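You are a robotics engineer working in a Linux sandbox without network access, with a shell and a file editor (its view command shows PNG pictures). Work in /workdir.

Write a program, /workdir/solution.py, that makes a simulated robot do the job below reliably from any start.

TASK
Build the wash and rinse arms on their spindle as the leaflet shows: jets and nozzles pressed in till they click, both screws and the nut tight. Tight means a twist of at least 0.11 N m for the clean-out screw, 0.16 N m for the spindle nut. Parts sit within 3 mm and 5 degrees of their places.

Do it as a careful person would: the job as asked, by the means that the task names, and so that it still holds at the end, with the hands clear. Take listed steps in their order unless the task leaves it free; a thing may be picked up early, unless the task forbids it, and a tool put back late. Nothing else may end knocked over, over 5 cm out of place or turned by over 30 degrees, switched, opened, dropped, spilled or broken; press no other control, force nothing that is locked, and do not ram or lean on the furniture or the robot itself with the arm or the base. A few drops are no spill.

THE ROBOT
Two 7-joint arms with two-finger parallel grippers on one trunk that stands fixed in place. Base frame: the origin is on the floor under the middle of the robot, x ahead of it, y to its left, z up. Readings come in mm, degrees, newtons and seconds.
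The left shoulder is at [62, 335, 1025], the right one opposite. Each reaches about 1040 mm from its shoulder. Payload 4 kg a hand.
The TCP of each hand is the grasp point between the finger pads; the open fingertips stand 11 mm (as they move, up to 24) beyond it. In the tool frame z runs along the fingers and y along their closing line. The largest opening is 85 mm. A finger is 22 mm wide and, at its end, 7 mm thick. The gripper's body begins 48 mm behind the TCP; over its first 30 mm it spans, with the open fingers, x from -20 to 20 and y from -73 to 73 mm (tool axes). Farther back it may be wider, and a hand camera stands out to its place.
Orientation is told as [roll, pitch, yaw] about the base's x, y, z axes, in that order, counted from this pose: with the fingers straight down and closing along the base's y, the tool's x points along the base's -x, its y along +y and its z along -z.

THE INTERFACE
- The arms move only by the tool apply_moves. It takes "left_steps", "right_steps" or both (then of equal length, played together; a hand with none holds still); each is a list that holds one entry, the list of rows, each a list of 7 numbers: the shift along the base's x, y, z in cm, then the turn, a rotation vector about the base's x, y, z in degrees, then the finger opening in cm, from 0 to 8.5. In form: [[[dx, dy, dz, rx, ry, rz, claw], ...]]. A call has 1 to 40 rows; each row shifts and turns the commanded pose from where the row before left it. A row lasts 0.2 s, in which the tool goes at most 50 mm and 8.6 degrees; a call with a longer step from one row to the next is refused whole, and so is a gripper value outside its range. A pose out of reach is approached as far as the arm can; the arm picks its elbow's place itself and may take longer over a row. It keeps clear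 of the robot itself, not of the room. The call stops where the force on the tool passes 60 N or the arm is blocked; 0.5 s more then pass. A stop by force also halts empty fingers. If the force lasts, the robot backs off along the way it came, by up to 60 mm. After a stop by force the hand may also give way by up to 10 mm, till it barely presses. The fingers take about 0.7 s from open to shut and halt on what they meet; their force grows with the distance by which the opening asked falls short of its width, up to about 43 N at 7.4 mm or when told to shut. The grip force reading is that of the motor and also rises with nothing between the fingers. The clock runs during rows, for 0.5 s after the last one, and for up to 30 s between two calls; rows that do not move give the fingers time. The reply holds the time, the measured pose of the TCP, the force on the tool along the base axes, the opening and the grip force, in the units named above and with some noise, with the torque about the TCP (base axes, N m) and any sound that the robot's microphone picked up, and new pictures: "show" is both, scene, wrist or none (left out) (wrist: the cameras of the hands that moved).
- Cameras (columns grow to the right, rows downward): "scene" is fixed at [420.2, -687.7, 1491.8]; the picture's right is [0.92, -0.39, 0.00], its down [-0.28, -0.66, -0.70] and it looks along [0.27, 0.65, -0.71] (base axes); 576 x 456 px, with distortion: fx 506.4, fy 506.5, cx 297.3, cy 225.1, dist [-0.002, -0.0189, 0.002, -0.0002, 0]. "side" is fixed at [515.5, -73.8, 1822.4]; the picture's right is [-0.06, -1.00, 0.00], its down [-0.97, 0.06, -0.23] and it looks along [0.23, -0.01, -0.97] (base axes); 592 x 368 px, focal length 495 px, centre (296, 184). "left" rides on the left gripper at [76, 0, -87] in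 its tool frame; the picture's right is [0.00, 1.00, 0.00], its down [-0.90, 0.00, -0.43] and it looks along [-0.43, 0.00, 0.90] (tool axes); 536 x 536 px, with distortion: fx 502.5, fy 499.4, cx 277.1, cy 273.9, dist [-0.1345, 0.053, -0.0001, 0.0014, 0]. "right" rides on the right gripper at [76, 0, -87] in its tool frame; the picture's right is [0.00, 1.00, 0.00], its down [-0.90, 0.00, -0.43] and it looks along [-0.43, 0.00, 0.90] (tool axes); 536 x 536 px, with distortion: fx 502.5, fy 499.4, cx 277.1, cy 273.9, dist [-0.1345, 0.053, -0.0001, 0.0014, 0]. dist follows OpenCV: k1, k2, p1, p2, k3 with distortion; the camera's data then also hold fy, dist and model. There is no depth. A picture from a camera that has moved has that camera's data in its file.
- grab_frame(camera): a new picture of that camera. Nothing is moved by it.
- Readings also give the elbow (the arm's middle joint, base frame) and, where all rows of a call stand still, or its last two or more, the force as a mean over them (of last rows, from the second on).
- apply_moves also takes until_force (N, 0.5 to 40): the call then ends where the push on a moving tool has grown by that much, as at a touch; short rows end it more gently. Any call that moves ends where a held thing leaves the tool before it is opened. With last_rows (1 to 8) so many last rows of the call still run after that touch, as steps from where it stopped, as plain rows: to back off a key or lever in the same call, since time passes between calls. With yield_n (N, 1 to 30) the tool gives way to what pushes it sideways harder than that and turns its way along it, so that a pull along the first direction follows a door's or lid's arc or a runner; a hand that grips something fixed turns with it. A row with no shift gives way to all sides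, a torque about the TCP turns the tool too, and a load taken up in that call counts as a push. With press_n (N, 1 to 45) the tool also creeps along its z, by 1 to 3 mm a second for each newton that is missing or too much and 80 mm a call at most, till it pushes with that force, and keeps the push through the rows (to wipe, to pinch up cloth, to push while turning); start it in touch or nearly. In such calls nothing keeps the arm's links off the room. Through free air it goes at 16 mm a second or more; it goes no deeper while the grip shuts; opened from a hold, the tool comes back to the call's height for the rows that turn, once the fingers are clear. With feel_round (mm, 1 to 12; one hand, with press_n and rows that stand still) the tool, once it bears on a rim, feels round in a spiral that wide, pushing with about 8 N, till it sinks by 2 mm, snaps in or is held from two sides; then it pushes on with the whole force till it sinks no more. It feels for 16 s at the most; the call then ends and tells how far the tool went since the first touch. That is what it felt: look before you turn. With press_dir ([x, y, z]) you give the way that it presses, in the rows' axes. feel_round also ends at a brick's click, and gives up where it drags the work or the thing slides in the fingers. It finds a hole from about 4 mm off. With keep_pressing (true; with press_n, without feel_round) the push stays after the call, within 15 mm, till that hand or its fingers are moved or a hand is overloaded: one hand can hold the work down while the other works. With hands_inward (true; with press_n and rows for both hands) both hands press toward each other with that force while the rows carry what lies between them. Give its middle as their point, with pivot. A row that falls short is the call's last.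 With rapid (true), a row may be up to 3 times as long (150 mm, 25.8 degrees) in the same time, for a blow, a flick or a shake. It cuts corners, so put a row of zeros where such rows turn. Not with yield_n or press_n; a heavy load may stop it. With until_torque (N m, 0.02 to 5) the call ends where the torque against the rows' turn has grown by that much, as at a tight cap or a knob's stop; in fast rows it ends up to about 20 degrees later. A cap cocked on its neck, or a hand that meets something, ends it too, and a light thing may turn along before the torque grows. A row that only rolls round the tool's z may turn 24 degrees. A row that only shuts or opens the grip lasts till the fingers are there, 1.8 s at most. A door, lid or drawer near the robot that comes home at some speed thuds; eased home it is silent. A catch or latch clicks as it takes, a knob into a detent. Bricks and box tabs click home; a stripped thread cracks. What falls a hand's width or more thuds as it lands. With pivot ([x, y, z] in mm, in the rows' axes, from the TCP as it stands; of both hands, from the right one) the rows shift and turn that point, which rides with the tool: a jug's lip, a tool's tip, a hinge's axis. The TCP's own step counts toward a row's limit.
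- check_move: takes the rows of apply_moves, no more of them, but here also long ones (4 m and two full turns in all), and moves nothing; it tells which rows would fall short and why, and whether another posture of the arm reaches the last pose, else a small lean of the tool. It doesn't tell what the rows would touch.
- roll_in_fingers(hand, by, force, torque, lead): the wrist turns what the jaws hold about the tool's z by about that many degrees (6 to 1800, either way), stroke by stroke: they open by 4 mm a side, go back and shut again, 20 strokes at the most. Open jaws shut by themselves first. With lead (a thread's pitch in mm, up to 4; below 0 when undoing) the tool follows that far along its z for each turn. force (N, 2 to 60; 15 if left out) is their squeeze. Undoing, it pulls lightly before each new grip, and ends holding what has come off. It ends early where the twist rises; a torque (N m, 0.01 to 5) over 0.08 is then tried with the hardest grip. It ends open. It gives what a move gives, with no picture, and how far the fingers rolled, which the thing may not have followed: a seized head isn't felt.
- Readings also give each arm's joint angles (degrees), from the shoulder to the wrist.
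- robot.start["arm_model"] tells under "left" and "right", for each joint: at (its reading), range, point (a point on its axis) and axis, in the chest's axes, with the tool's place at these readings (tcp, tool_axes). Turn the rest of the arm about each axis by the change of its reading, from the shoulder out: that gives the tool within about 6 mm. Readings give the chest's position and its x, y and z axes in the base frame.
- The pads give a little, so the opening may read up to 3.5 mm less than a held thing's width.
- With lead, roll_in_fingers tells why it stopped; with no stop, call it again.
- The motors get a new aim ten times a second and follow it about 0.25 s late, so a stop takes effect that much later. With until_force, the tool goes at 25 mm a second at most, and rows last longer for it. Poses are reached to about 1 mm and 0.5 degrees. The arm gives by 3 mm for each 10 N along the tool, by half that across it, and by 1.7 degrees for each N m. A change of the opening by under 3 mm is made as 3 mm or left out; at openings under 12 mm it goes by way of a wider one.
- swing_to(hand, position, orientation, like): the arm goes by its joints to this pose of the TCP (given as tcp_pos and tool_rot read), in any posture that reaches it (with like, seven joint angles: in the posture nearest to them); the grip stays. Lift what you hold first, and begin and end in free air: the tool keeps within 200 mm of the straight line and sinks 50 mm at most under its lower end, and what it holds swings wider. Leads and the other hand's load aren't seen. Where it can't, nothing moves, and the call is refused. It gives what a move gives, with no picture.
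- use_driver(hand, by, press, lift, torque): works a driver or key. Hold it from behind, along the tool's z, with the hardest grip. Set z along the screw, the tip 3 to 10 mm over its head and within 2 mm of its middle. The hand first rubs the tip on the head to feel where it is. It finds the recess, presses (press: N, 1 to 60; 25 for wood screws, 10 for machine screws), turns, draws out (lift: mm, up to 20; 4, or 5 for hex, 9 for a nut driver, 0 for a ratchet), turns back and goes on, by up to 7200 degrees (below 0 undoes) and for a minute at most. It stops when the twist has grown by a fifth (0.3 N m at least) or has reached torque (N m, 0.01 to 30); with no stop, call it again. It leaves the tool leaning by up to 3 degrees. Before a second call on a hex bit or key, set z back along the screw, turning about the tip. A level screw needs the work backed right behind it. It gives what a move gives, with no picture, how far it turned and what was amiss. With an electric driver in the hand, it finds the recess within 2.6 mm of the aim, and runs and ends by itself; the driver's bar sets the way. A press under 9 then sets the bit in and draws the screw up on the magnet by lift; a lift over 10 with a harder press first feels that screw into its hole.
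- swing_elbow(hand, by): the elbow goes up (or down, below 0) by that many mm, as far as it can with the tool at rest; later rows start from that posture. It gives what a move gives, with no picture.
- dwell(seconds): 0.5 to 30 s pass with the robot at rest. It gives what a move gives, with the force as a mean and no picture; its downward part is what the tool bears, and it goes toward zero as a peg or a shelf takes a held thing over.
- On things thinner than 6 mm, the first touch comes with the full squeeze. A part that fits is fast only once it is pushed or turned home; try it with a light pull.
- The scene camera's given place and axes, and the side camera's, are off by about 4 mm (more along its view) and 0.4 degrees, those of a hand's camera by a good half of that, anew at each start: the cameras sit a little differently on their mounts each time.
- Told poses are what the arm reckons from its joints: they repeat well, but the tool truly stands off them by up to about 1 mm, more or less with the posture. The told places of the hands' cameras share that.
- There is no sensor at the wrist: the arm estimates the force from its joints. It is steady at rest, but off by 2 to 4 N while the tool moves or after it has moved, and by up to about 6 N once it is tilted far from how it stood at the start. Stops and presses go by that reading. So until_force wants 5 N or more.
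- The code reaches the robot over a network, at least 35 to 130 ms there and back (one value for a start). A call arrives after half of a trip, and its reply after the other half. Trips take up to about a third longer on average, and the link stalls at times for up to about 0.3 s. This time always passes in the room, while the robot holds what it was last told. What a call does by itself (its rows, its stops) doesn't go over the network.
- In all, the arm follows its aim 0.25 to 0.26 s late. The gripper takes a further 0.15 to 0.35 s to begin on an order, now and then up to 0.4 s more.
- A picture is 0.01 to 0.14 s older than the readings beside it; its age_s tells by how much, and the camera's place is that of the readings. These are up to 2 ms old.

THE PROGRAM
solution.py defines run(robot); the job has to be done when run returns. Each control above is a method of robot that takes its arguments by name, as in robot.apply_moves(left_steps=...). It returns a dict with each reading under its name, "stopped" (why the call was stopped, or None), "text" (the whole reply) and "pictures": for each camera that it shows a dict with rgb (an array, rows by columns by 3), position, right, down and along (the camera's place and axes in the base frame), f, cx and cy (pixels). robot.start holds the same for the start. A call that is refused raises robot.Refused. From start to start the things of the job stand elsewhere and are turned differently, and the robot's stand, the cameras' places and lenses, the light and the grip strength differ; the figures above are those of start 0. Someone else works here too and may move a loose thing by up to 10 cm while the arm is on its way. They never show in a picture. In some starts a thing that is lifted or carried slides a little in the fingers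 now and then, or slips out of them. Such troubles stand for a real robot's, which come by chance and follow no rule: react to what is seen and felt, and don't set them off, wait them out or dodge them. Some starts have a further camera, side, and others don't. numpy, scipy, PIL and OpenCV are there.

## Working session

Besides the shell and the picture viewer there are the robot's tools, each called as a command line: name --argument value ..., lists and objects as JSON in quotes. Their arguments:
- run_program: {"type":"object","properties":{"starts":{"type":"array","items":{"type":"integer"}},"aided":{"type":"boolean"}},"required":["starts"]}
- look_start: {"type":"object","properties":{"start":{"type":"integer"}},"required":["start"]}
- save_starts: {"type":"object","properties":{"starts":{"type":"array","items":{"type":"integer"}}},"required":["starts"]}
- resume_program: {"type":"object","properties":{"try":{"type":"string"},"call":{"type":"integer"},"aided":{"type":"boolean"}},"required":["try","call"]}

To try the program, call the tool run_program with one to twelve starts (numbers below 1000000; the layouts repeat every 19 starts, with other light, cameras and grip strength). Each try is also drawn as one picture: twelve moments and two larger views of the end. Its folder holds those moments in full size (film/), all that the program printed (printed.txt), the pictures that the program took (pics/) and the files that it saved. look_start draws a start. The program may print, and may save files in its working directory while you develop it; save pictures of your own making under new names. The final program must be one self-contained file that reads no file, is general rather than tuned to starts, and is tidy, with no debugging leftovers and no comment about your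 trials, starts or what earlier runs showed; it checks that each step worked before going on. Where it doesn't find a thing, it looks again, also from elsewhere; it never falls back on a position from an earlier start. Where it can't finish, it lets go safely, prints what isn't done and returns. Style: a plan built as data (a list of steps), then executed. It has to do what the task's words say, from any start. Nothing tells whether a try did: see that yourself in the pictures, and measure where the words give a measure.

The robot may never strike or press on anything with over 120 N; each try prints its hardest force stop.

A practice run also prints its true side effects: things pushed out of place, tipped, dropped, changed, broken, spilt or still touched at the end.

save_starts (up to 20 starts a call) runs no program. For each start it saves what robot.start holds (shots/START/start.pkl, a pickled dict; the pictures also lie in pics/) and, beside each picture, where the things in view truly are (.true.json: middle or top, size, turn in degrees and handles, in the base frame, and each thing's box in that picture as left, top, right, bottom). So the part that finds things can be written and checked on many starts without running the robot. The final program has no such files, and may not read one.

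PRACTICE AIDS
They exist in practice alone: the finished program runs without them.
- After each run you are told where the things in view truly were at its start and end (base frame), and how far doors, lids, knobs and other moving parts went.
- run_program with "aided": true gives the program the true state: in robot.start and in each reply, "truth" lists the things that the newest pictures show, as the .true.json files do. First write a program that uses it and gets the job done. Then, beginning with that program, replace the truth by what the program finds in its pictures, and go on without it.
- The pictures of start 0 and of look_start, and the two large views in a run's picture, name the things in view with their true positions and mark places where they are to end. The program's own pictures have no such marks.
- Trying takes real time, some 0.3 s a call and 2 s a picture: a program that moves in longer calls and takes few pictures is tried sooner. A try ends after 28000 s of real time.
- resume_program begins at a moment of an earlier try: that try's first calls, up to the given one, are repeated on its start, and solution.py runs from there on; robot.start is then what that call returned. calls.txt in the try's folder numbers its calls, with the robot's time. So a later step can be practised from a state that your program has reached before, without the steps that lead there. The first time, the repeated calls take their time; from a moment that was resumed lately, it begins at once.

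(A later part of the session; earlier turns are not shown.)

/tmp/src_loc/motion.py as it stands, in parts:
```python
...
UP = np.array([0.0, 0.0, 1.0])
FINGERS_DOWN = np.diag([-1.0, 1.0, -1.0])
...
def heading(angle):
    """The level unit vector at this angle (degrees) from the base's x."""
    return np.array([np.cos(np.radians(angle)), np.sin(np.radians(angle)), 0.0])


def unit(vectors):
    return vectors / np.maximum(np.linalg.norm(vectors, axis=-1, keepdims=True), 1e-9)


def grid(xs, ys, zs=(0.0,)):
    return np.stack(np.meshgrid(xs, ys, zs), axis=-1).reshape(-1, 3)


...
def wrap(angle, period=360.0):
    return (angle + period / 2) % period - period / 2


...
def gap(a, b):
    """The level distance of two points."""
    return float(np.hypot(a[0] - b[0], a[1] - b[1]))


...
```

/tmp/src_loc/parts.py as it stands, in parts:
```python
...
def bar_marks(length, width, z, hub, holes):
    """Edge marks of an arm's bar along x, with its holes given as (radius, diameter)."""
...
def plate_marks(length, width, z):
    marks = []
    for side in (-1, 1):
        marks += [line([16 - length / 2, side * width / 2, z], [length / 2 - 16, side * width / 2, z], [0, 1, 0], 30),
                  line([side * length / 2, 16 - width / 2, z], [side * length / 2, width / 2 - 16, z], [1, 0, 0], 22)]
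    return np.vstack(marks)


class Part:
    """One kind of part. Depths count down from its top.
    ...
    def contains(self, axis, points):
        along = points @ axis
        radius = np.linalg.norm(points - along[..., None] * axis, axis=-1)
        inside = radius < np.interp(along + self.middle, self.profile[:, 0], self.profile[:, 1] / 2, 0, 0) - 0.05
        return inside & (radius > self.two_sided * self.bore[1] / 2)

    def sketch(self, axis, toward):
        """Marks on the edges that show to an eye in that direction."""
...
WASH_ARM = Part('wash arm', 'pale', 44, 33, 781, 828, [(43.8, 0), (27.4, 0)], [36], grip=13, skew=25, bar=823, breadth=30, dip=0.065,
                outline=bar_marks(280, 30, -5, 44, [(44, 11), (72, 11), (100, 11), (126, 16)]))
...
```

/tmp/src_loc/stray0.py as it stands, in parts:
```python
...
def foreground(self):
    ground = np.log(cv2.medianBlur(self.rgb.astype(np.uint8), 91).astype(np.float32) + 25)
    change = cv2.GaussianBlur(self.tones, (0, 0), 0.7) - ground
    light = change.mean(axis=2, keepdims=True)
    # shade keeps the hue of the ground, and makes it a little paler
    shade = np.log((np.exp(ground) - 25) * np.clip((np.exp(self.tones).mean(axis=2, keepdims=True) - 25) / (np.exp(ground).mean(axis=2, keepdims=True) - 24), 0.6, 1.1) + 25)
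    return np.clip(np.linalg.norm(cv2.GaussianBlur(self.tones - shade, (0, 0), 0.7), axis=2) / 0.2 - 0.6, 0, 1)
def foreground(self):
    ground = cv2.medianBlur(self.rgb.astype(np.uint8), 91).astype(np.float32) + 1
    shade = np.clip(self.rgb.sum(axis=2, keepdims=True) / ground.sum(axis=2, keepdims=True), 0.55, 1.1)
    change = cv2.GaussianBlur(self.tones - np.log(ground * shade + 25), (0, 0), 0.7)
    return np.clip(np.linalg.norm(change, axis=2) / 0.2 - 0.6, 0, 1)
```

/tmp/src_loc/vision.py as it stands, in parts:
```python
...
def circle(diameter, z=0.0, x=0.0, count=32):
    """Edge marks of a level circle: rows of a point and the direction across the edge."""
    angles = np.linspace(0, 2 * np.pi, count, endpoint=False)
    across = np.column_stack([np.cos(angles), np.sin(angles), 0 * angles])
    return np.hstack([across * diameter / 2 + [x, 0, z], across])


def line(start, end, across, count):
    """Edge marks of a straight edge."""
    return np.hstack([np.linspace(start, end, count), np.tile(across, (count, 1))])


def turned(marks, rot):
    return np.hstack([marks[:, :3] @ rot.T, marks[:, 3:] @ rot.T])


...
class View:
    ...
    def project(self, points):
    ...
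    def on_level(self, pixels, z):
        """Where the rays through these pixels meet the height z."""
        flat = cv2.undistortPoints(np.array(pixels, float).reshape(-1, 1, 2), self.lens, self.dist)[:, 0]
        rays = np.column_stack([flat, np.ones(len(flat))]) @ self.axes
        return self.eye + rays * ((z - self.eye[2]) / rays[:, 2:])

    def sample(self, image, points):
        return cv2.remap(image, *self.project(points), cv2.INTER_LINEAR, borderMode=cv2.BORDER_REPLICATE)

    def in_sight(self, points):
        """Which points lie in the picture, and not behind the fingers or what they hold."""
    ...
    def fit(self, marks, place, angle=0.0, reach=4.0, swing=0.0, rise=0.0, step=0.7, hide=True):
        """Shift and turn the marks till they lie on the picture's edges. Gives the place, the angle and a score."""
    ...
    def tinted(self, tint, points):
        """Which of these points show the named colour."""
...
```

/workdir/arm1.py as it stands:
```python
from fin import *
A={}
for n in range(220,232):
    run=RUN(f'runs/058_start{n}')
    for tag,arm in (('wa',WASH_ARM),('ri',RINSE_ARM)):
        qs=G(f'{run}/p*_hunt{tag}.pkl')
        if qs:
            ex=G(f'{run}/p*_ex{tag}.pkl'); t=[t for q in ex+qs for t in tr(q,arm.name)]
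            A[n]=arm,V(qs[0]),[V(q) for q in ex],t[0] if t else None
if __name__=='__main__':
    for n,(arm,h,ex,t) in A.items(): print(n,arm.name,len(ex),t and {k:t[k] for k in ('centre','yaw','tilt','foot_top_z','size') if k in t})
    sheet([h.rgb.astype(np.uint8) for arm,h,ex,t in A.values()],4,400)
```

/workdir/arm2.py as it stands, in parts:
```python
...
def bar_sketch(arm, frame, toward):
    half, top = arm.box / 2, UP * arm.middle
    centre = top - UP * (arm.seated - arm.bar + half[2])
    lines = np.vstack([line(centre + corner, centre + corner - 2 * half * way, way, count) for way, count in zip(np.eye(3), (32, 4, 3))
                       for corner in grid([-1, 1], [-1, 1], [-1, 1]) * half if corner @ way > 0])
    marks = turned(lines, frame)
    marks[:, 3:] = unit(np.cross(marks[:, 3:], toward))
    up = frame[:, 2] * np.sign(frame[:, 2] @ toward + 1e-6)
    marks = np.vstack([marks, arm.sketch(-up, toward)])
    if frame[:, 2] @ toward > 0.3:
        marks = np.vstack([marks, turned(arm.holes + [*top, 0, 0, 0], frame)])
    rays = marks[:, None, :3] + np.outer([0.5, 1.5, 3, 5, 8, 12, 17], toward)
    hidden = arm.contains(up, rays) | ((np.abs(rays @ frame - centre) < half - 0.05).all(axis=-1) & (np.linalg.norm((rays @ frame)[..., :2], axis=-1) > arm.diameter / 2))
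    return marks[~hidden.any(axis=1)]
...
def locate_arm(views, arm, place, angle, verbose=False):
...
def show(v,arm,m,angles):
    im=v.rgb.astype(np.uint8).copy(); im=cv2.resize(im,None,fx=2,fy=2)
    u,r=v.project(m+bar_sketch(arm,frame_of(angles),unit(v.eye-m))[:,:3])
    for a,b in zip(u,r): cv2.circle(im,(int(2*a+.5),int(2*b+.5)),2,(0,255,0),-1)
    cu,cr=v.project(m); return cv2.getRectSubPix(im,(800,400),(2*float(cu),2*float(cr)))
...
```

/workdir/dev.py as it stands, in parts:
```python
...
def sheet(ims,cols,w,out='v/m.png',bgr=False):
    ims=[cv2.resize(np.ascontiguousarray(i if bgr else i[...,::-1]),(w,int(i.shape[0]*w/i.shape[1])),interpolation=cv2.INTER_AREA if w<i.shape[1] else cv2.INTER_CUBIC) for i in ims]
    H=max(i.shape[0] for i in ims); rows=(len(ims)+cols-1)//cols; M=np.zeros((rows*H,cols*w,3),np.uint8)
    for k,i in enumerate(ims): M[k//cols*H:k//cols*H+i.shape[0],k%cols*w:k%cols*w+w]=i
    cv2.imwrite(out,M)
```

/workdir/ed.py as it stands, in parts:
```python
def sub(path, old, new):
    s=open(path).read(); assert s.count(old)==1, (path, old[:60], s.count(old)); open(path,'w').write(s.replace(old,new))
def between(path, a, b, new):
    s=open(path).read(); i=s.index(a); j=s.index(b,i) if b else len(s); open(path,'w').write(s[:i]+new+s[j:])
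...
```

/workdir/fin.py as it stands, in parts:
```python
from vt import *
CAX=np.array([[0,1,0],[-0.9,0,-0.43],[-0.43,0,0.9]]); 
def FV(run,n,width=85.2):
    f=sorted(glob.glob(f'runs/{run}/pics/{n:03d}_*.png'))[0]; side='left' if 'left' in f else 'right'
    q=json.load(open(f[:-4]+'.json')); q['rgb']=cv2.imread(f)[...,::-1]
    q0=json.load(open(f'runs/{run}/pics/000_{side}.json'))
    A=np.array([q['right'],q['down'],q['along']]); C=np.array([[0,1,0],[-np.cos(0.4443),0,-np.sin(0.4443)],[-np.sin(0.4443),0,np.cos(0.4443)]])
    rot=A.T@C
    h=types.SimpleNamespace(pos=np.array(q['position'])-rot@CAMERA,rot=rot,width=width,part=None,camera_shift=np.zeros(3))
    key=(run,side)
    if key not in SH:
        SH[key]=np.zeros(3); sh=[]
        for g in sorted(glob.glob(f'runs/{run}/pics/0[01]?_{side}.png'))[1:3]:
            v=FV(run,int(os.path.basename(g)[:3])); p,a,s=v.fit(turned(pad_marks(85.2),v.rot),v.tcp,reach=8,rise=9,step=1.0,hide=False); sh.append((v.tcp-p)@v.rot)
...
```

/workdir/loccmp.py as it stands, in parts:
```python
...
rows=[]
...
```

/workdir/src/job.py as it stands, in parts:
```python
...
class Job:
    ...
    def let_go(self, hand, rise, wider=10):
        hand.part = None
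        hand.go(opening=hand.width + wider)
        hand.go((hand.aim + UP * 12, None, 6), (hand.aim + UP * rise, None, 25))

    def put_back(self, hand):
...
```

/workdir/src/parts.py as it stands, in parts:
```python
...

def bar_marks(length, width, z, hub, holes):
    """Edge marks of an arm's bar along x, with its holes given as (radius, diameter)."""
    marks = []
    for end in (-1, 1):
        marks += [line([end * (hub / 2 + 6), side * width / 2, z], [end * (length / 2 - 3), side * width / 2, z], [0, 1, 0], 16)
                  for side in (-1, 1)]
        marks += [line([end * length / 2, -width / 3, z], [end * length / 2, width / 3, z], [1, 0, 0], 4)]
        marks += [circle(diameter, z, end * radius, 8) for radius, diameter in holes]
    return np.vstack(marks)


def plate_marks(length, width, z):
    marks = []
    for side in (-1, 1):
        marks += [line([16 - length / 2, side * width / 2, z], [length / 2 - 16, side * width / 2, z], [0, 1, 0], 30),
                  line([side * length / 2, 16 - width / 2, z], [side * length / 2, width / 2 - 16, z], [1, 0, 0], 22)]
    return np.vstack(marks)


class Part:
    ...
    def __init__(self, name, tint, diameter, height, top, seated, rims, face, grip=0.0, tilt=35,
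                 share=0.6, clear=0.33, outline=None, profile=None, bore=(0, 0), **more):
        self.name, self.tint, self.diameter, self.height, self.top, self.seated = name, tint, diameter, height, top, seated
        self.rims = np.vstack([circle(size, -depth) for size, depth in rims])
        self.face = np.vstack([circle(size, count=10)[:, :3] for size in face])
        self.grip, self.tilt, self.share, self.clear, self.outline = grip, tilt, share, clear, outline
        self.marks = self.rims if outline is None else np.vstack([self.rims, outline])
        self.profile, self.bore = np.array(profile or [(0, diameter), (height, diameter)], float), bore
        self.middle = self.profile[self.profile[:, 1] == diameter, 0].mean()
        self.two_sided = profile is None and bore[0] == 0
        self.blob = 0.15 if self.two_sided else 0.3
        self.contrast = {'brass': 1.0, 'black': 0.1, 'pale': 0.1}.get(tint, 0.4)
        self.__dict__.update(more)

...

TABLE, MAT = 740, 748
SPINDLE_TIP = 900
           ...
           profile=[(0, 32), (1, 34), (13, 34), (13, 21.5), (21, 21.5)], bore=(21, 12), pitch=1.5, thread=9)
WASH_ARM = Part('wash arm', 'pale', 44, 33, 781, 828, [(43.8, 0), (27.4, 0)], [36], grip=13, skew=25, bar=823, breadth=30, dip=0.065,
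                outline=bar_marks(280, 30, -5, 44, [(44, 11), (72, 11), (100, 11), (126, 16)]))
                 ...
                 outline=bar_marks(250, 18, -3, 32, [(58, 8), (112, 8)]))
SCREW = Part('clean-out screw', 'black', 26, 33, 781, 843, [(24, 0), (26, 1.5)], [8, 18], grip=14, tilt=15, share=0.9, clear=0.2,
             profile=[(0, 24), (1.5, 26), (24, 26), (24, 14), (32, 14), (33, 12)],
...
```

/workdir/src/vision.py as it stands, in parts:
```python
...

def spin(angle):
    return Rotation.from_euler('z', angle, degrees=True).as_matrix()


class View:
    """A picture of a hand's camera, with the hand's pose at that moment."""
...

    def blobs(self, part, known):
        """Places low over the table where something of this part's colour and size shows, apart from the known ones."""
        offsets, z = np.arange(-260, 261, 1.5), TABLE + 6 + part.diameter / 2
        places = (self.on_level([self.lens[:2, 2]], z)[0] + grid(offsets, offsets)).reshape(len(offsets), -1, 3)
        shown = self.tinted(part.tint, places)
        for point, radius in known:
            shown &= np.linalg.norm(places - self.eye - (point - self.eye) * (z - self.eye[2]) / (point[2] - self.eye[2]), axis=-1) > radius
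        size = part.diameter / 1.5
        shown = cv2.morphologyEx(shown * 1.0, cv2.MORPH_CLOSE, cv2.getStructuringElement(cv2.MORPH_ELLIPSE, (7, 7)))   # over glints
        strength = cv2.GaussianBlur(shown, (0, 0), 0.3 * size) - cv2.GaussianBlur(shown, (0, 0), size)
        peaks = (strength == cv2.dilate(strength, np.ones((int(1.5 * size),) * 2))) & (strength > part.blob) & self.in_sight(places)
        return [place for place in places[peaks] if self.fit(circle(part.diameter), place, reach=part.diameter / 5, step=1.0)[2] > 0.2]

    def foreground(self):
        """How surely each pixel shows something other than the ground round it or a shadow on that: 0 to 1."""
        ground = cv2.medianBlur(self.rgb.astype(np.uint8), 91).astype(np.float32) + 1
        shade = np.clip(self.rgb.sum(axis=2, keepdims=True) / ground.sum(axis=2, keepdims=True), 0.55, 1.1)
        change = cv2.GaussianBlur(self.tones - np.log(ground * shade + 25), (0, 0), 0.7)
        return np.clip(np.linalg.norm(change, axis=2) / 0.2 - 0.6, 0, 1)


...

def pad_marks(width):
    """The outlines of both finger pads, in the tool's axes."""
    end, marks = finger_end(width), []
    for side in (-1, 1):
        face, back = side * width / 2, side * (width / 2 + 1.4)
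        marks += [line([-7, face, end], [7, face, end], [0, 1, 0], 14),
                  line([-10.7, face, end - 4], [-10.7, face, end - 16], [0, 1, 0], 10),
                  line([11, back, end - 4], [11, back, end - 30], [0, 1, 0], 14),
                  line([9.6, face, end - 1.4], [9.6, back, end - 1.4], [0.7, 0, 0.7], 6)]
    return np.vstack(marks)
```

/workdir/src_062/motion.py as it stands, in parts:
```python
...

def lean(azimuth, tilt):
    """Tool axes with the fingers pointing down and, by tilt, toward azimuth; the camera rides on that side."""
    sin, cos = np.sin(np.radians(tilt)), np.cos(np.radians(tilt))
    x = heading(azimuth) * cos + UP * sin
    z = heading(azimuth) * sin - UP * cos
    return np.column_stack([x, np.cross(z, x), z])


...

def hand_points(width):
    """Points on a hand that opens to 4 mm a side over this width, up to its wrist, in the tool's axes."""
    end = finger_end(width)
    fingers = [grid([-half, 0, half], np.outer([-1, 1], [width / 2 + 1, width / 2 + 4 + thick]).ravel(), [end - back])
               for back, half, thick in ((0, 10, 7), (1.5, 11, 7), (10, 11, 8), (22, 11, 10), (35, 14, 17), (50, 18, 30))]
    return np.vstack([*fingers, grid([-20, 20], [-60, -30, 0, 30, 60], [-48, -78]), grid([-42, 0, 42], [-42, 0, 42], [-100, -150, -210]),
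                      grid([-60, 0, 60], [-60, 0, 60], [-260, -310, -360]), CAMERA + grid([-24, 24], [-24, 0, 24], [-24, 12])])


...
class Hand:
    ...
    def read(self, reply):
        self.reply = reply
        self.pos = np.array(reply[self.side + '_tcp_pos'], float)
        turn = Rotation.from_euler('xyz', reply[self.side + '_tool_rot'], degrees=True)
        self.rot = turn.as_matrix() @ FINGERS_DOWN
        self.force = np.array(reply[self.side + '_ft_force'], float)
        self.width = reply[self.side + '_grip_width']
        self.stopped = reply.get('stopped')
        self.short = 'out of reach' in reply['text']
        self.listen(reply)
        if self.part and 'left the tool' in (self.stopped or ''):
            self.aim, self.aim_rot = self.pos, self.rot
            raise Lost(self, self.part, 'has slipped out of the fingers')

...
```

View /workdir/v/m.png

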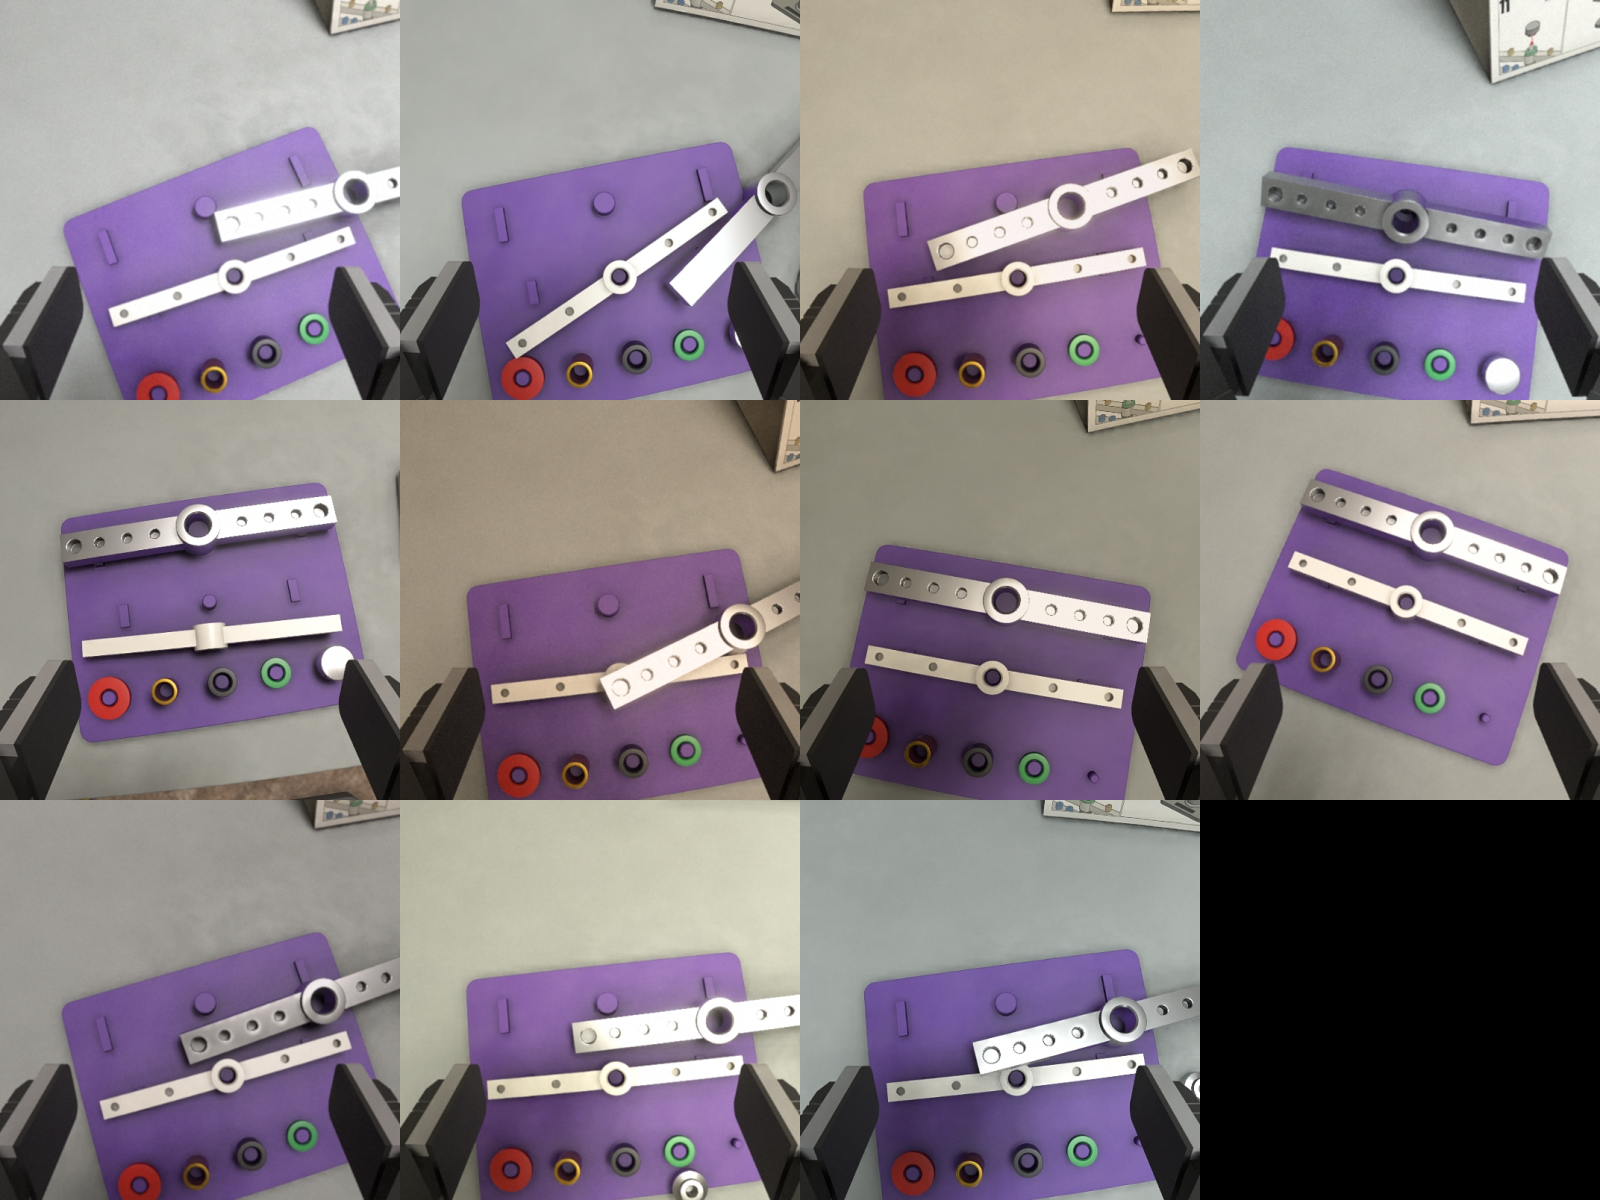

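```bash
cd /workdir && cp -r src src_063 && cat ed.py && cat > edit1.py <<'EOF'
from ed import *
between(W, "    def blobs(self, part, known):", "    def foreground(self):", '''    def unknown(self, places, known):
        """Which of these level places are in sight and not in line with known things, given as (point, radius)."""
        seen, drop = self.in_sight(places), places[..., 2].max() - self.eye[2]
        for point, radius in known:
            seen &= np.linalg.norm(places - self.eye - (point - self.eye) * drop / (point[2] - self.eye[2]), axis=-1) > radius
        return seen

    def ground(self, z, step, angle=0.0):
        """A square of places at height z round the picture's middle, its rows along that angle."""
        offsets = np.arange(-260, 261, step)
        return (self.on_level([self.lens[:2, 2]], z)[0] + grid(offsets, offsets) @ spin(angle).T).reshape(len(offsets), -1, 3)

    def blobs(self, part, known):
        """Places low over the table where something of a round part's colour and size shows, each with an angle of 0."""
        places, size = self.ground(TABLE + 6 + part.diameter / 2, 1.5), part.diameter / 1.5
        shown = self.tinted(part.tint, places) * self.unknown(places, known) * 1.0
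        if part.tint == 'pale':     # like the table
            shown *= self.sample(self.foreground(), places)
        shown = cv2.morphologyEx(shown, cv2.MORPH_CLOSE, cv2.getStructuringElement(cv2.MORPH_ELLIPSE, (7, 7)))   # over glints
        strength = cv2.GaussianBlur(shown, (0, 0), 0.3 * size) - cv2.GaussianBlur(shown, (0, 0), size)
        peaks = (strength == cv2.dilate(strength, np.ones((int(1.5 * size),) * 2))) & (strength > part.blob)
        return [(place, 0.0) for place in places[peaks] if self.fit(circle(part.diameter), place, reach=part.diameter / 5, step=1.0)[2] > 0.2]

    def bars(self, arm, known):
        """Places low over the table where two edges run side by side like those of this arm's bar, each with their angle."""
        along = np.abs(np.arange(-arm.box[0] / 2, arm.box[0] / 2 + 1, 2)) > arm.diameter / 2
        found = []
        for angle in np.arange(0, 180, 1.5):
            places = self.ground(MAT + arm.height / 2 + 5, 2.0, angle)
            edges = self.edges(np.array([[0, 0, 0, *heading(angle + 90)]]), places.reshape(-1, 3), 1.5).reshape(places.shape[:2])
            edges = cv2.filter2D((edges - 0.25) * self.unknown(places, known), -1, along[None] / along.sum())
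            edges = cv2.dilate(edges, np.ones((3, 1)))
            for half in np.round(arm.box[1:] / 4).astype(int):
                pairs = np.minimum(np.roll(edges, half, axis=0), np.roll(edges, -half, axis=0))
                peaks = (pairs == cv2.dilate(pairs, np.ones((15, 61)))) & (pairs > 0.03)
                found += [(score, place, angle) for score, place in zip(pairs[peaks], places[peaks])]
        leaders = []
        for score, place, angle in sorted(found, key=lambda item: -item[0]):
            if all(gap(place, other) > 25 for other, _ in leaders):
                leaders.append((place, angle))
                self.dbg = getattr(self, 'dbg', []) + [score]  #D
        return leaders[:3]

''')
sub(W, "def pad_marks(width):", '''def locate_arm(views, arm, place, angle):
    """Fit an arm, lying any way, to several pictures.

    Gives a score, the middle of its hub, its roll, pitch and yaw, and how well its fainter edges show.
    """
    def best(angles, places, width):
        edges = []
        for view in views:
            marks = arm.whole_sketch(attitude(*angles), unit(view.eye - place))
            edges.append(view.edges(marks[view.in_sight(places.mean(axis=0) + marks[:, :3])], places, width))
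        edges = np.hstack(edges)
        scores = (edges - 0.2).sum(axis=1)
        return scores.max(), places[scores.argmax()], angles, np.quantile(edges[scores.argmax()], 0.25)

    def refine(pose, step):
        for turn in np.diag([3.0, 1.2, 0.5]) * step:
            places = pose[1] + grid(*[step * np.arange(-2, 3)] * 3)
            pose = max((best(pose[2] + turn * k, places, 0.8 * step) for k in (-2, -1, 0, 1, 2)), key=lambda item: item[0])
        return pose

    places = place + grid(np.arange(-20, 21, 4.0), np.arange(-12, 13, 2.0), np.arange(-16, 13, 4.0)) @ spin(angle).T
    poses = [max((best(np.array([roll, pitch, angle]), places, 1.6) for pitch in (-8, -4, 0, 4, 8)), key=lambda item: item[0])
             for roll in range(0, 360, 30)]
    for count, step in ((12, 1.2), (6, 0.8), (4, 0.5), (2, 0.3)):
        poses = [refine(pose, step) for pose in sorted(poses, key=lambda item: -item[0])[:count]]
    return max(poses, key=lambda item: item[0])


def pad_marks(width):''')
sub(W, '''def spin(angle):
    return Rotation.from_euler('z', angle, degrees=True).as_matrix()


''', '')
sub(M, '''def lean(azimuth, tilt):''', '''def attitude(roll, pitch, yaw):
    return Rotation.from_euler('xyz', [roll, pitch, yaw], degrees=True).as_matrix()


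def spin(angle):
    return attitude(0, 0, angle)


def lean(azimuth, tilt):''')
sub(M, '''        turn = Rotation.from_euler('xyz', reply[self.side + '_tool_rot'], degrees=True)
        self.rot = turn.as_matrix() @ FINGERS_DOWN
''', '''        self.rot = attitude(*reply[self.side + '_tool_rot']) @ FINGERS_DOWN
''')
sub(M, '''def hand_points(width):''', '''def way_out(rot):
    """The steepest way up between the pads of a hand with these axes."""
    return unit(UP - rot[:, 1] * rot[2, 1])


def hand_points(width):''')
sub(M, '''        hand.part = None
        if part.outline is None and not hand.astray:
            hand.astray = part
''', '''        hand.part, hand.astray = None, hand.astray or part
''')
between(P, "def bar_marks(", "def plate_marks(", "")
sub(P, "TABLE, MAT = 740, 748", '''class Arm(Part):
    """A bar along x, through the middle of a hub.

    box: the bar's length, breadth and thickness; holes: (radius, diameter) on each half; bar: the height of its top once fitted.
    skew: how far the hand stands off the bar's line when it takes the hub; dip: how far it can rock on the spindle, per mm of radius.
    """

    def __init__(self, name, diameter, height, top, seated, rims, face, box, holes, **more):
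        self.box, z = np.array(box, float), (box[2] - height) / 2
        self.bar, self.breadth = seated + z, box[1]
        self.holes = np.vstack([circle(size, z, end * radius, 8) for radius, size in holes for end in (-1, 1)])
        marks = [self.holes]
        for x, y, _ in grid([-1, 1], [-1, 1]) * self.box / 2:
            marks += [line([np.sign(x) * (diameter / 2 + 6), y, z], [x - np.sign(x) * 3, y, z], [0, 1, 0], 16),
                      line([x, y * 2 / 9, z], [x, y * 2 / 3, z], [1, 0, 0], 2)]
        super().__init__(name, 'pale', diameter, height, top, seated, rims, face, outline=np.vstack(marks), bore=(0, rims[1][0]), **more)

    def whole_sketch(self, frame, toward):
        """Marks on the edges of hub and bar that show to an eye in that direction, with the arm turned to these axes."""
        half, up = self.box / 2, frame[:, 2] * np.sign(frame[:, 2] @ toward + 1e-6)
        marks = turned(np.vstack([line(corner, corner - 2 * half * way, way, count) for way, count in zip(np.eye(3), (32, 4, 3))
                                  for corner in grid([-1, 1], [-1, 1], [-1, 1]) * half if corner @ way > 0]), frame)
        marks[:, 3:] = unit(np.cross(marks[:, 3:], toward))
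        marks = np.vstack([marks, self.sketch(-up, toward)])
        if frame[:, 2] @ toward > 0.3:
            marks = np.vstack([marks, turned(self.holes + [0, 0, self.middle, 0, 0, 0], frame)])
        rays = marks[:, None, :3] + np.outer(SIGHT_LINE, toward)
        in_bar = (np.abs(rays @ frame) < half - 0.05).all(axis=-1) & (np.linalg.norm(rays @ frame[:, :2], axis=-1) > self.diameter / 2)
        return marks[~(in_bar | self.contains(up, rays)).any(axis=1)]


SIGHT_LINE = (0.5, 1.5, 3, 5, 8, 12, 17)     # where to try whether something lies in front of an edge
TABLE, MAT = 740, 748''')
sub(P, "np.outer([0.5, 1.5, 3, 5, 8, 12, 17], toward)", "np.outer(SIGHT_LINE, toward)")
between(P, "WASH_ARM = Part(", "SCREW = Part(", '''WASH_ARM = Arm('wash arm', 44, 33, 781, 828, [(43.8, 0), (27.4, 0)], [36], (280, 30, 19), [(44, 11), (72, 11), (100, 11), (126, 16)],
               grip=13, skew=25, dip=0.065)
RINSE_ARM = Arm('rinse arm', 32, 24, 772, 875, [(31.6, 0), (16.6, 1.5)], [26], (250, 18, 16), [(58, 8), (112, 8)],
                grip=16, skew=15, dip=0.015)
''')
sub(P, "free=7,", "free=5,"); sub(P, "free=9,", "free=7,"); sub(P, "free=2,", "free=1,")
sub(P, "self.blob = 0.15 if self.two_sided else 0.3", "self.blob = 0.15 if self.two_sided or tint == 'pale' else 0.3")
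EOF
python edit1.py; cat > arm3.py <<'EOF'
from arm1 import *
import time
vs=[FV('052_start406',k) for k in (98,101,105)]
A[406]=WASH_ARM,vs[0],vs,dict(centre=[735,247,770],yaw=-98,tilt=90)
ims=[]
for n,(arm,h,ex,t) in A.items():
    t0=time.time(); h.dbg=[]; c=h.bars(arm,[])
    print(n,arm.name,t['tilt'],[(round(float(s),2),((p-t['centre'])@spin(t['yaw'])).round().tolist(),round(wrap(a-t['yaw'],180),1)) for (p,a),s in zip(c,h.dbg)],round(time.time()-t0,1),flush=True)
    im=h.rgb.astype(np.uint8).copy()
    for k,(p,a) in enumerate(c):
        u,r=h.project(p+np.outer([-1,1],heading(a))*arm.box[0]/2); cv2.line(im,(int(u[0]),int(r[0])),(int(u[1]),int(r[1])),[(0,255,0),(255,255,0),(255,0,0)][k],2)
    ims.append(im)
sheet(ims,4,400)
EOF
python arm3.py
```

```text
def sub(path, old, new):
    s=open(path).read(); assert s.count(old)==1, (path, old[:60], s.count(old)); open(path,'w').write(s.replace(old,new))
def between(path, a, b, new):
    s=open(path).read(); i=s.index(a); j=s.index(b,i) if b else len(s); open(path,'w').write(s[:i]+new+s[j:])
M,W,P,J,D=(f'src/{n}.py' for n in ('motion','vision','parts','job','dbg'))
220 wash arm 0 [(0.36, [-125.0, -48.0, 6.0], np.float64(4.5)), (0.22, [-286.0, -61.0, 6.0], np.float64(4.5)), (0.2, [15.0, -37.0, 6.0], np.float64(4.5))] 3.5
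221 wash arm 174 [(0.42, [-177.0, 53.0, 6.0], np.float64(-10.0)), (0.24, [-18.0, 25.0, 6.0], np.float64(-10.0)), (0.22, [-317.0, 78.0, 6.0], np.float64(-10.0))] 3.4
222 wash arm 0 [(0.41, [-0.0, 2.0, 6.0], np.float64(0.5)), (0.39, [-59.0, -47.0, 6.0], np.float64(-10.0)), (0.23, [-216.0, -20.0, 6.0], np.float64(-10.0))] 3.4
223 wash arm 31 [(0.38, [10.0, -57.0, -4.0], np.float64(3.0)), (0.21, [-140.0, -65.0, -4.0], np.float64(3.0)), (0.2, [-10.0, -4.0, -4.0], np.float64(0.0))] 3.3
224 rinse arm 90 [(0.38, [2.0, 3.0, 1.0], np.float64(1.0)), (0.34, [-1.0, 93.0, 1.0], np.float64(2.5)), (0.2, [146.0, 5.0, 1.0], np.float64(1.0))] 3.0
225 wash arm 8 [(0.24, [-265.0, 55.0, -4.0], np.float64(-18.0)), (0.18, [-107.0, 6.0, -4.0], np.float64(-16.5)), (0.18, [-2.0, 2.0, -4.0], np.float64(0.0))] 3.3
226 wash arm 0 [(0.44, [12.0, -72.0, 6.0], np.float64(1.0)), (0.34, [1.0, 1.0, 6.0], np.float64(1.0)), (0.23, [148.0, -68.0, 6.0], np.float64(2.5))] 3.2
227 rinse arm 0 [(0.45, [-3.0, 2.0, 5.0], np.float64(0.0)), (0.19, [1.0, 56.0, 5.0], np.float64(0.0)), (0.19, [141.0, 2.0, 5.0], np.float64(0.0))] 2.9
229 wash arm 10 [(0.38, [-119.0, -36.0, 2.0], np.float64(-3.0)), (0.27, [-3.0, -0.0, 2.0], np.float64(0.0)), (0.23, [-261.0, -28.0, 2.0], np.float64(-3.0))] 3.3
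230 wash arm 10 [(0.38, [-91.0, -44.0, 1.0], np.float64(-1.0)), (0.28, [-2.0, -1.0, 1.0], np.float64(0.5)), (0.23, [-253.0, -41.0, 1.0], np.float64(-1.0))] 3.3
231 wash arm 8 [(0.36, [-96.0, -26.0, -4.0], np.float64(-8.5)), (0.24, [1.0, 4.0, -4.0], np.float64(0.5)), (0.23, [-255.0, -6.0, -4.0], np.float64(-7.0))] 3.3
406 wash arm 90 [(0.41, [-2.0, -34.0, -0.0], np.float64(-4.0)), (0.38, [2.0, 7.0, -0.0], np.float64(-1.0)), (0.17, [144.0, -44.0, -0.0], np.float64(-4.0))] 3.2
```

```bash
cd /workdir && python - <<'EOF'
from ed import *
sub(W,"if all(gap(place, other) > 25 for other, _ in leaders):","if all(abs((place - other) @ heading(turn + 90)) > 18 or abs(wrap(angle - turn, 180)) > 6 and gap(place, other) > 60\n                   for other, turn in leaders):")
EOF
python arm3.py
```

```text
220 wash arm 0 [(0.36, [-125.0, -48.0, 6.0], np.float64(4.5)), (0.16, [92.0, 0.0, 6.0], np.float64(0.0)), (0.07, [111.0, -23.0, 6.0], np.float64(-10.5))] 3.2
221 wash arm 174 [(0.42, [-177.0, 53.0, 6.0], np.float64(-10.0)), (0.19, [4.0, 0.0, 6.0], np.float64(0.5)), (0.11, [-192.0, 36.0, 6.0], np.float64(-2.5))] 3.3
222 wash arm 0 [(0.41, [-0.0, 2.0, 6.0], np.float64(0.5)), (0.39, [-59.0, -47.0, 6.0], np.float64(-10.0)), (0.1, [-133.0, -25.0, 6.0], np.float64(-2.5))] 3.3
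223 wash arm 31 [(0.38, [10.0, -57.0, -4.0], np.float64(3.0)), (0.2, [-10.0, -4.0, -4.0], np.float64(0.0)), (0.19, [10.0, -34.0, -4.0], np.float64(1.5))] 3.3
224 rinse arm 90 [(0.38, [2.0, 3.0, 1.0], np.float64(1.0)), (0.34, [-1.0, 93.0, 1.0], np.float64(2.5)), (0.19, [-14.0, 140.0, 1.0], np.float64(4.0))] 2.9
225 wash arm 8 [(0.24, [-265.0, 55.0, -4.0], np.float64(-18.0)), (0.18, [-2.0, 2.0, -4.0], np.float64(0.0)), (0.09, [125.0, -7.0, -4.0], np.float64(-7.5))] 3.4
226 wash arm 0 [(0.44, [12.0, -72.0, 6.0], np.float64(1.0)), (0.34, [1.0, 1.0, 6.0], np.float64(1.0)), (0.17, [-1.0, 27.0, 6.0], np.float64(1.0))] 3.3
227 rinse arm 0 [(0.45, [-3.0, 2.0, 5.0], np.float64(0.0)), (0.19, [1.0, 56.0, 5.0], np.float64(0.0)), (0.17, [9.0, 104.0, 5.0], np.float64(0.0))] 2.9
229 wash arm 10 [(0.38, [-119.0, -36.0, 2.0], np.float64(-3.0)), (0.27, [-3.0, -0.0, 2.0], np.float64(0.0)), (0.12, [21.0, -22.0, 2.0], np.float64(0.0))] 3.3
230 wash arm 10 [(0.38, [-91.0, -44.0, 1.0], np.float64(-1.0)), (0.28, [-2.0, -1.0, 1.0], np.float64(0.5)), (0.21, [39.0, -24.0, 1.0], np.float64(0.5))] 3.2
231 wash arm 8 [(0.36, [-96.0, -26.0, -4.0], np.float64(-8.5)), (0.24, [1.0, 4.0, -4.0], np.float64(0.5)), (0.08, [71.0, -32.0, -4.0], np.float64(-2.5))] 3.3
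406 wash arm 90 [(0.41, [-2.0, -34.0, -0.0], np.float64(-4.0)), (0.38, [2.0, 7.0, -0.0], np.float64(-1.0)), (0.32, [-1.0, -13.0, -0.0], np.float64(-1.0))] 3.3
```

View /workdir/v/m.png

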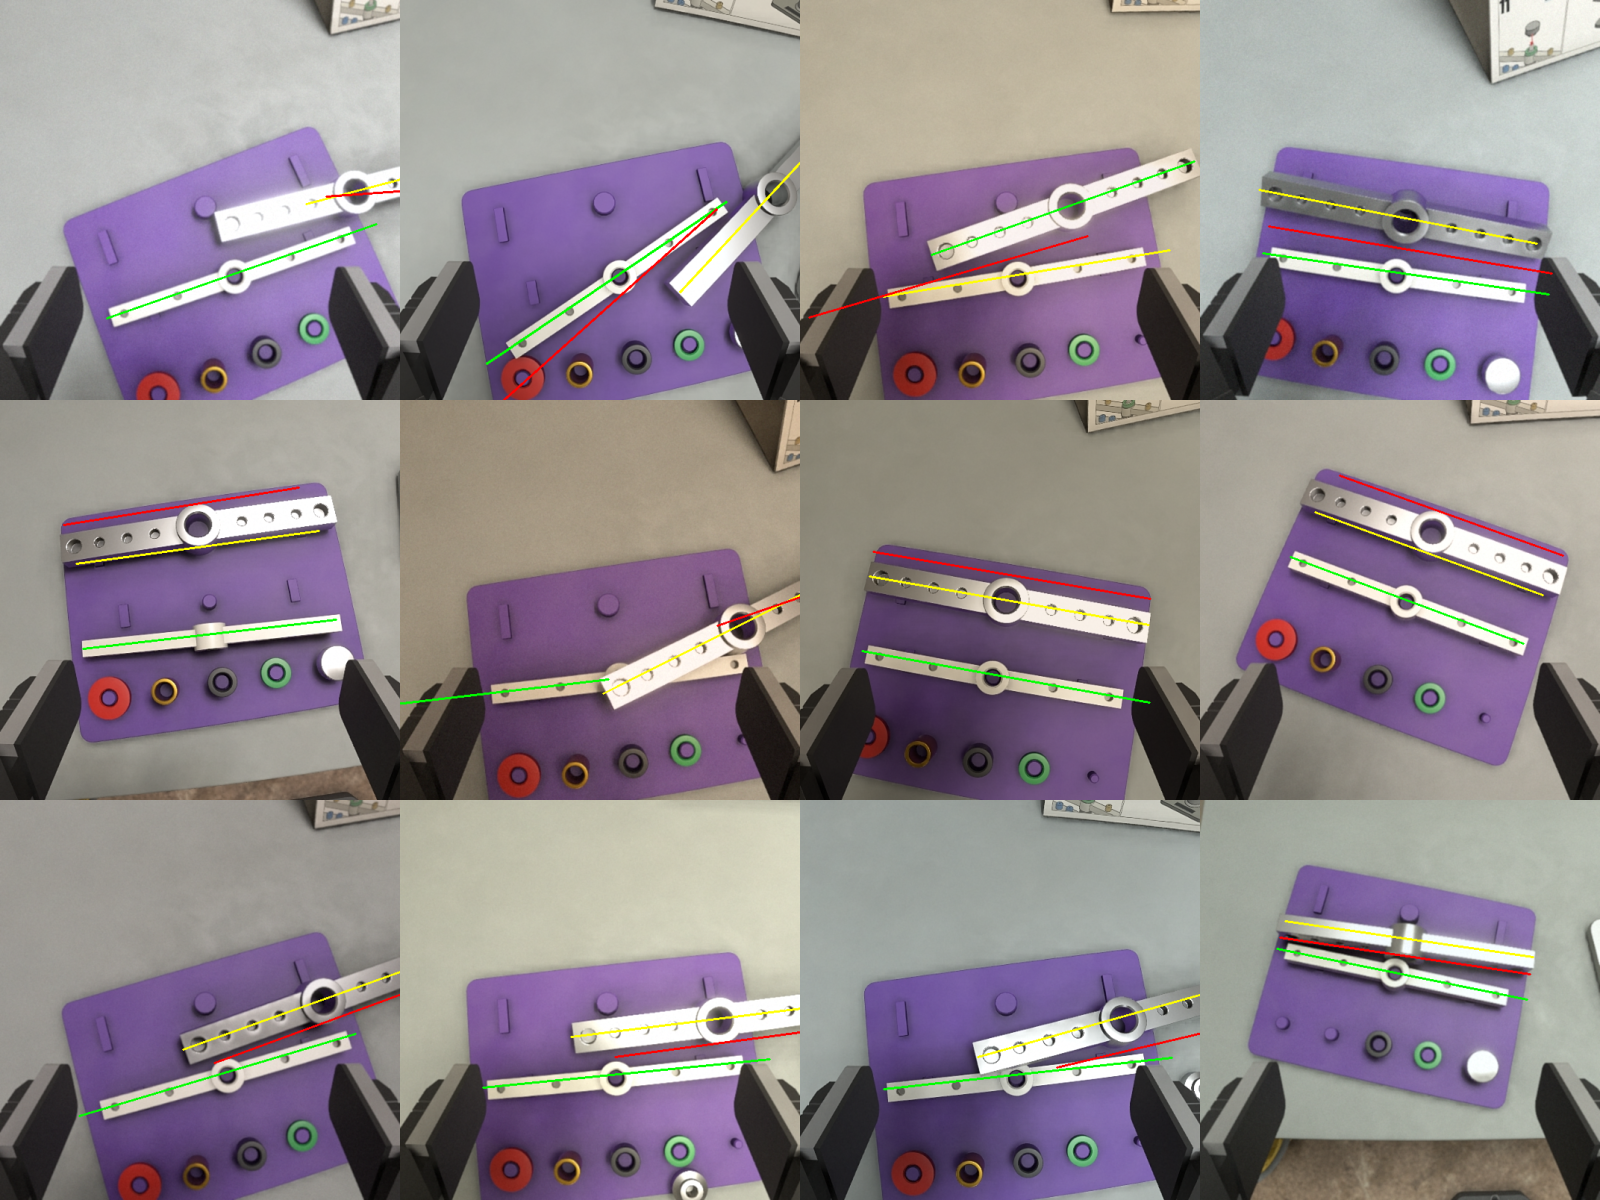

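```bash
cd /workdir && python loccmp.py | tail -150 | awk '{print}' | cut -c1-110 | head -120; ps aux | grep loctest | head -2
```

```text
False  screw 0.26 0.12 131 042_start307 3.9 12 None
False  screw 0.29 0.04 26 028_start211 10.1 33 None
False  screw 0.29 0.05 23 028_start211 2.0 4 None
False le nut 0.49 0.37 116 030_start301 0.3 2 None
False nozzle 0.42 0.34 160 049_start1 0.1 2 None
False nozzle 0.44 0.34 90 029_start216 0.2 2 None
False nozzle 0.44 0.37 159 049_start1 0.2 1 None
False nozzle 0.46 0.32 74 029_start215 0.1 5 None
False nozzle 0.46 0.34 91 029_start217 0.6 12 None
False nozzle 0.47 0.37 66 029_start214 0.1 1 None
False nozzle 0.48 0.41 161 049_start1 0.1 0 None
False nozzle 0.55 0.46 92 029_start217 0.2 0 None
False sh jet 0.42 0.37 63 029_start214 0.1 1 None
False sh jet 0.44 0.36 113 029_start219 0.1 2 None
False sh jet 0.44 0.37 109 029_start219 0.1 0 None
False sh jet 0.44 0.37 110 029_start219 0.2 2 None
False sh jet 0.44 0.37 111 029_start219 0.1 1 None
False sh jet 0.44 0.37 112 029_start219 0.2 0 None
False sh jet 0.45 0.34 95 029_start217 0.1 0 None
False sh jet 0.45 0.36 88 029_start216 0.4 3 None
False sh jet 0.45 0.37 72 029_start215 0.1 1 None
False sh jet 0.45 0.38 114 029_start219 0.2 0 None
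False sh jet 0.46 0.34 71 029_start215 0.2 0 None
False sh jet 0.46 0.34 96 029_start217 0.1 0 None
False sh jet 0.46 0.34 97 029_start217 0.2 0 None
False sh jet 0.46 0.34 98 029_start217 0.1 0 None
False sh jet 0.46 0.35 94 029_start217 0.2 0 None
False sh jet 0.46 0.39 64 029_start214 0.1 1 None
False sh jet 0.47 0.35 93 029_start217 0.3 0 None
False sh jet 0.47 0.41 65 029_start214 0.2 3 None
False sh jet 0.48 0.37 87 029_start216 0.1 0 None
False sh jet 0.48 0.4 89 029_start216 0.1 1 None
False sh jet 0.49 0.43 73 029_start215 0.4 2 None
True  screw 0.42 0.22 4 028_start210 0.0 1 (90, 90, 90, np.float64(3.5))
True  screw 0.42 0.25 3 028_start210 0.2 2 (90, 98, 99, np.float64(3.1))
True  screw 0.43 0.24 137 042_start307 2.0 7 (90, 91, 97, np.float64(4.1))
True  screw 0.44 0.29 55 028_start213 0.7 5 (90, 102, 97, np.float64(5.7))
True  screw 0.45 0.25 32 028_start212 0.4 1 (90, 96, 97, np.float64(4.2))
True  screw 0.46 0.25 136 042_start307 0.7 12 (90, 99, 88, np.float64(3.8))
True  screw 0.51 0.37 56 028_start213 0.3 1 (0, 6, 6, np.float64(2.8))
True  screw 0.51 0.41 5 028_start210 0.9 4 (0, 3, 7, np.float64(1.0))
True  screw 0.54 0.38 138 042_start307 0.8 4 (0, 3, 7, np.float64(0.7))
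True g bush 0.49 0.38 142 045_start300 0.5 1 (0, 5, 5, np.float64(2.3))
True g bush 0.49 0.4 143 045_start300 0.1 1 (0, 4, 4, np.float64(1.9))
True g bush 0.5 0.36 155 048_start338 0.3 2 (0, 4, 5, np.float64(1.4))
True g bush 0.5 0.45 145 045_start314 0.9 4 (0, 4, 0, np.float64(0.3))
True g bush 0.51 0.38 146 048_start336 0.3 3 (0, 5, 4, np.float64(0.7))
True nozzle 0.47 0.35 139 042_start309 1.2 9 (90, 103, 94, np.float64(2.7))
True nozzle 0.5 0.4 140 042_start309 0.2 1 (90, 98, 96, np.float64(1.0))
True nozzle 0.59 0.47 141 042_start309 0.3 3 (0, 4, 2, np.float64(1.5))
True sh jet 0.4 0.34 148 048_start336 0.1 1 (90, 91, 90, np.float64(4.0))
True sh jet 0.4 0.35 147 048_start336 0.3 2 (90, 93, 91, np.float64(3.8))
True sh jet 0.42 0.36 149 048_start336 0.4 0 (0, 0, 0, np.float64(0.1))
True sh jet 0.42 0.36 156 048_start340 0.5 2 (90, 90, 90, np.float64(2.1))
True sh jet 0.42 0.37 6 028_start210 0.4 1 (90, 91, 92, np.float64(3.1))
True sh jet 0.43 0.36 157 048_start340 0.2 1 (0, 3, 3, np.float64(1.6))
True sh jet 0.44 0.37 127 042_start306 0.5 2 (90, 90, 92, np.float64(3.7))
True sh jet 0.44 0.37 150 048_start337 0.2 1 (90, 90, 90, np.float64(4.3))
True sh jet 0.45 0.38 7 028_start210 0.1 2 (90, 88, 90, np.float64(3.1))
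True sh jet 0.45 0.38 128 042_start306 0.3 3 (90, 92, 90, np.float64(3.6))
True sh jet 0.46 0.39 8 028_start210 0.1 1 (0, 2, 2, np.float64(0.8))
True sh jet 0.47 0.37 57 028_start213 0.0 0 (180, 180, 180, np.float64(2.4))
True sh jet 0.47 0.37 59 028_start213 0.2 0 (180, 180, 180, np.float64(2.8))
True sh jet 0.47 0.39 153 048_start337 0.2 1 (90, 89, 89, np.float64(3.2))
True sh jet 0.47 0.4 151 048_start337 0.1 3 (90, 88, 90, np.float64(1.4))
True sh jet 0.48 0.37 58 028_start213 0.2 0 (180, 180, 180, np.float64(2.6))
True sh jet 0.48 0.37 60 028_start213 0.2 0 (180, 180, 180, np.float64(2.4))
True sh jet 0.48 0.37 61 028_start213 0.2 0 (180, 180, 180, np.float64(2.4))
True sh jet 0.48 0.38 62 028_start213 0.2 0 (180, 180, 180, np.float64(2.6))
True sh jet 0.48 0.4 129 042_start306 0.3 1 (90, 90, 90, np.float64(2.9))
True sh jet 0.49 0.42 154 048_start337 0.2 0 (0, 0, 0, np.float64(2.0))
True sh jet 0.5 0.43 152 048_start337 0.4 0 (0, 2, 2, np.float64(2.3))
True sh jet 0.51 0.45 144 045_start313 0.1 1 (0, 2, 3, np.float64(0.3))
True spacer 0.49 0.41 115 030_start300 0.5 1 (0, 2, 2, np.float64(1.5))
True washer 0.5 0.45 158 048_start342 0.2 2 (0, 5, 3, np.float64(0.5))
162
agent    15422  0.0  0.0   4320  2628 ?        S    02:23   0:00 grep loctest
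```

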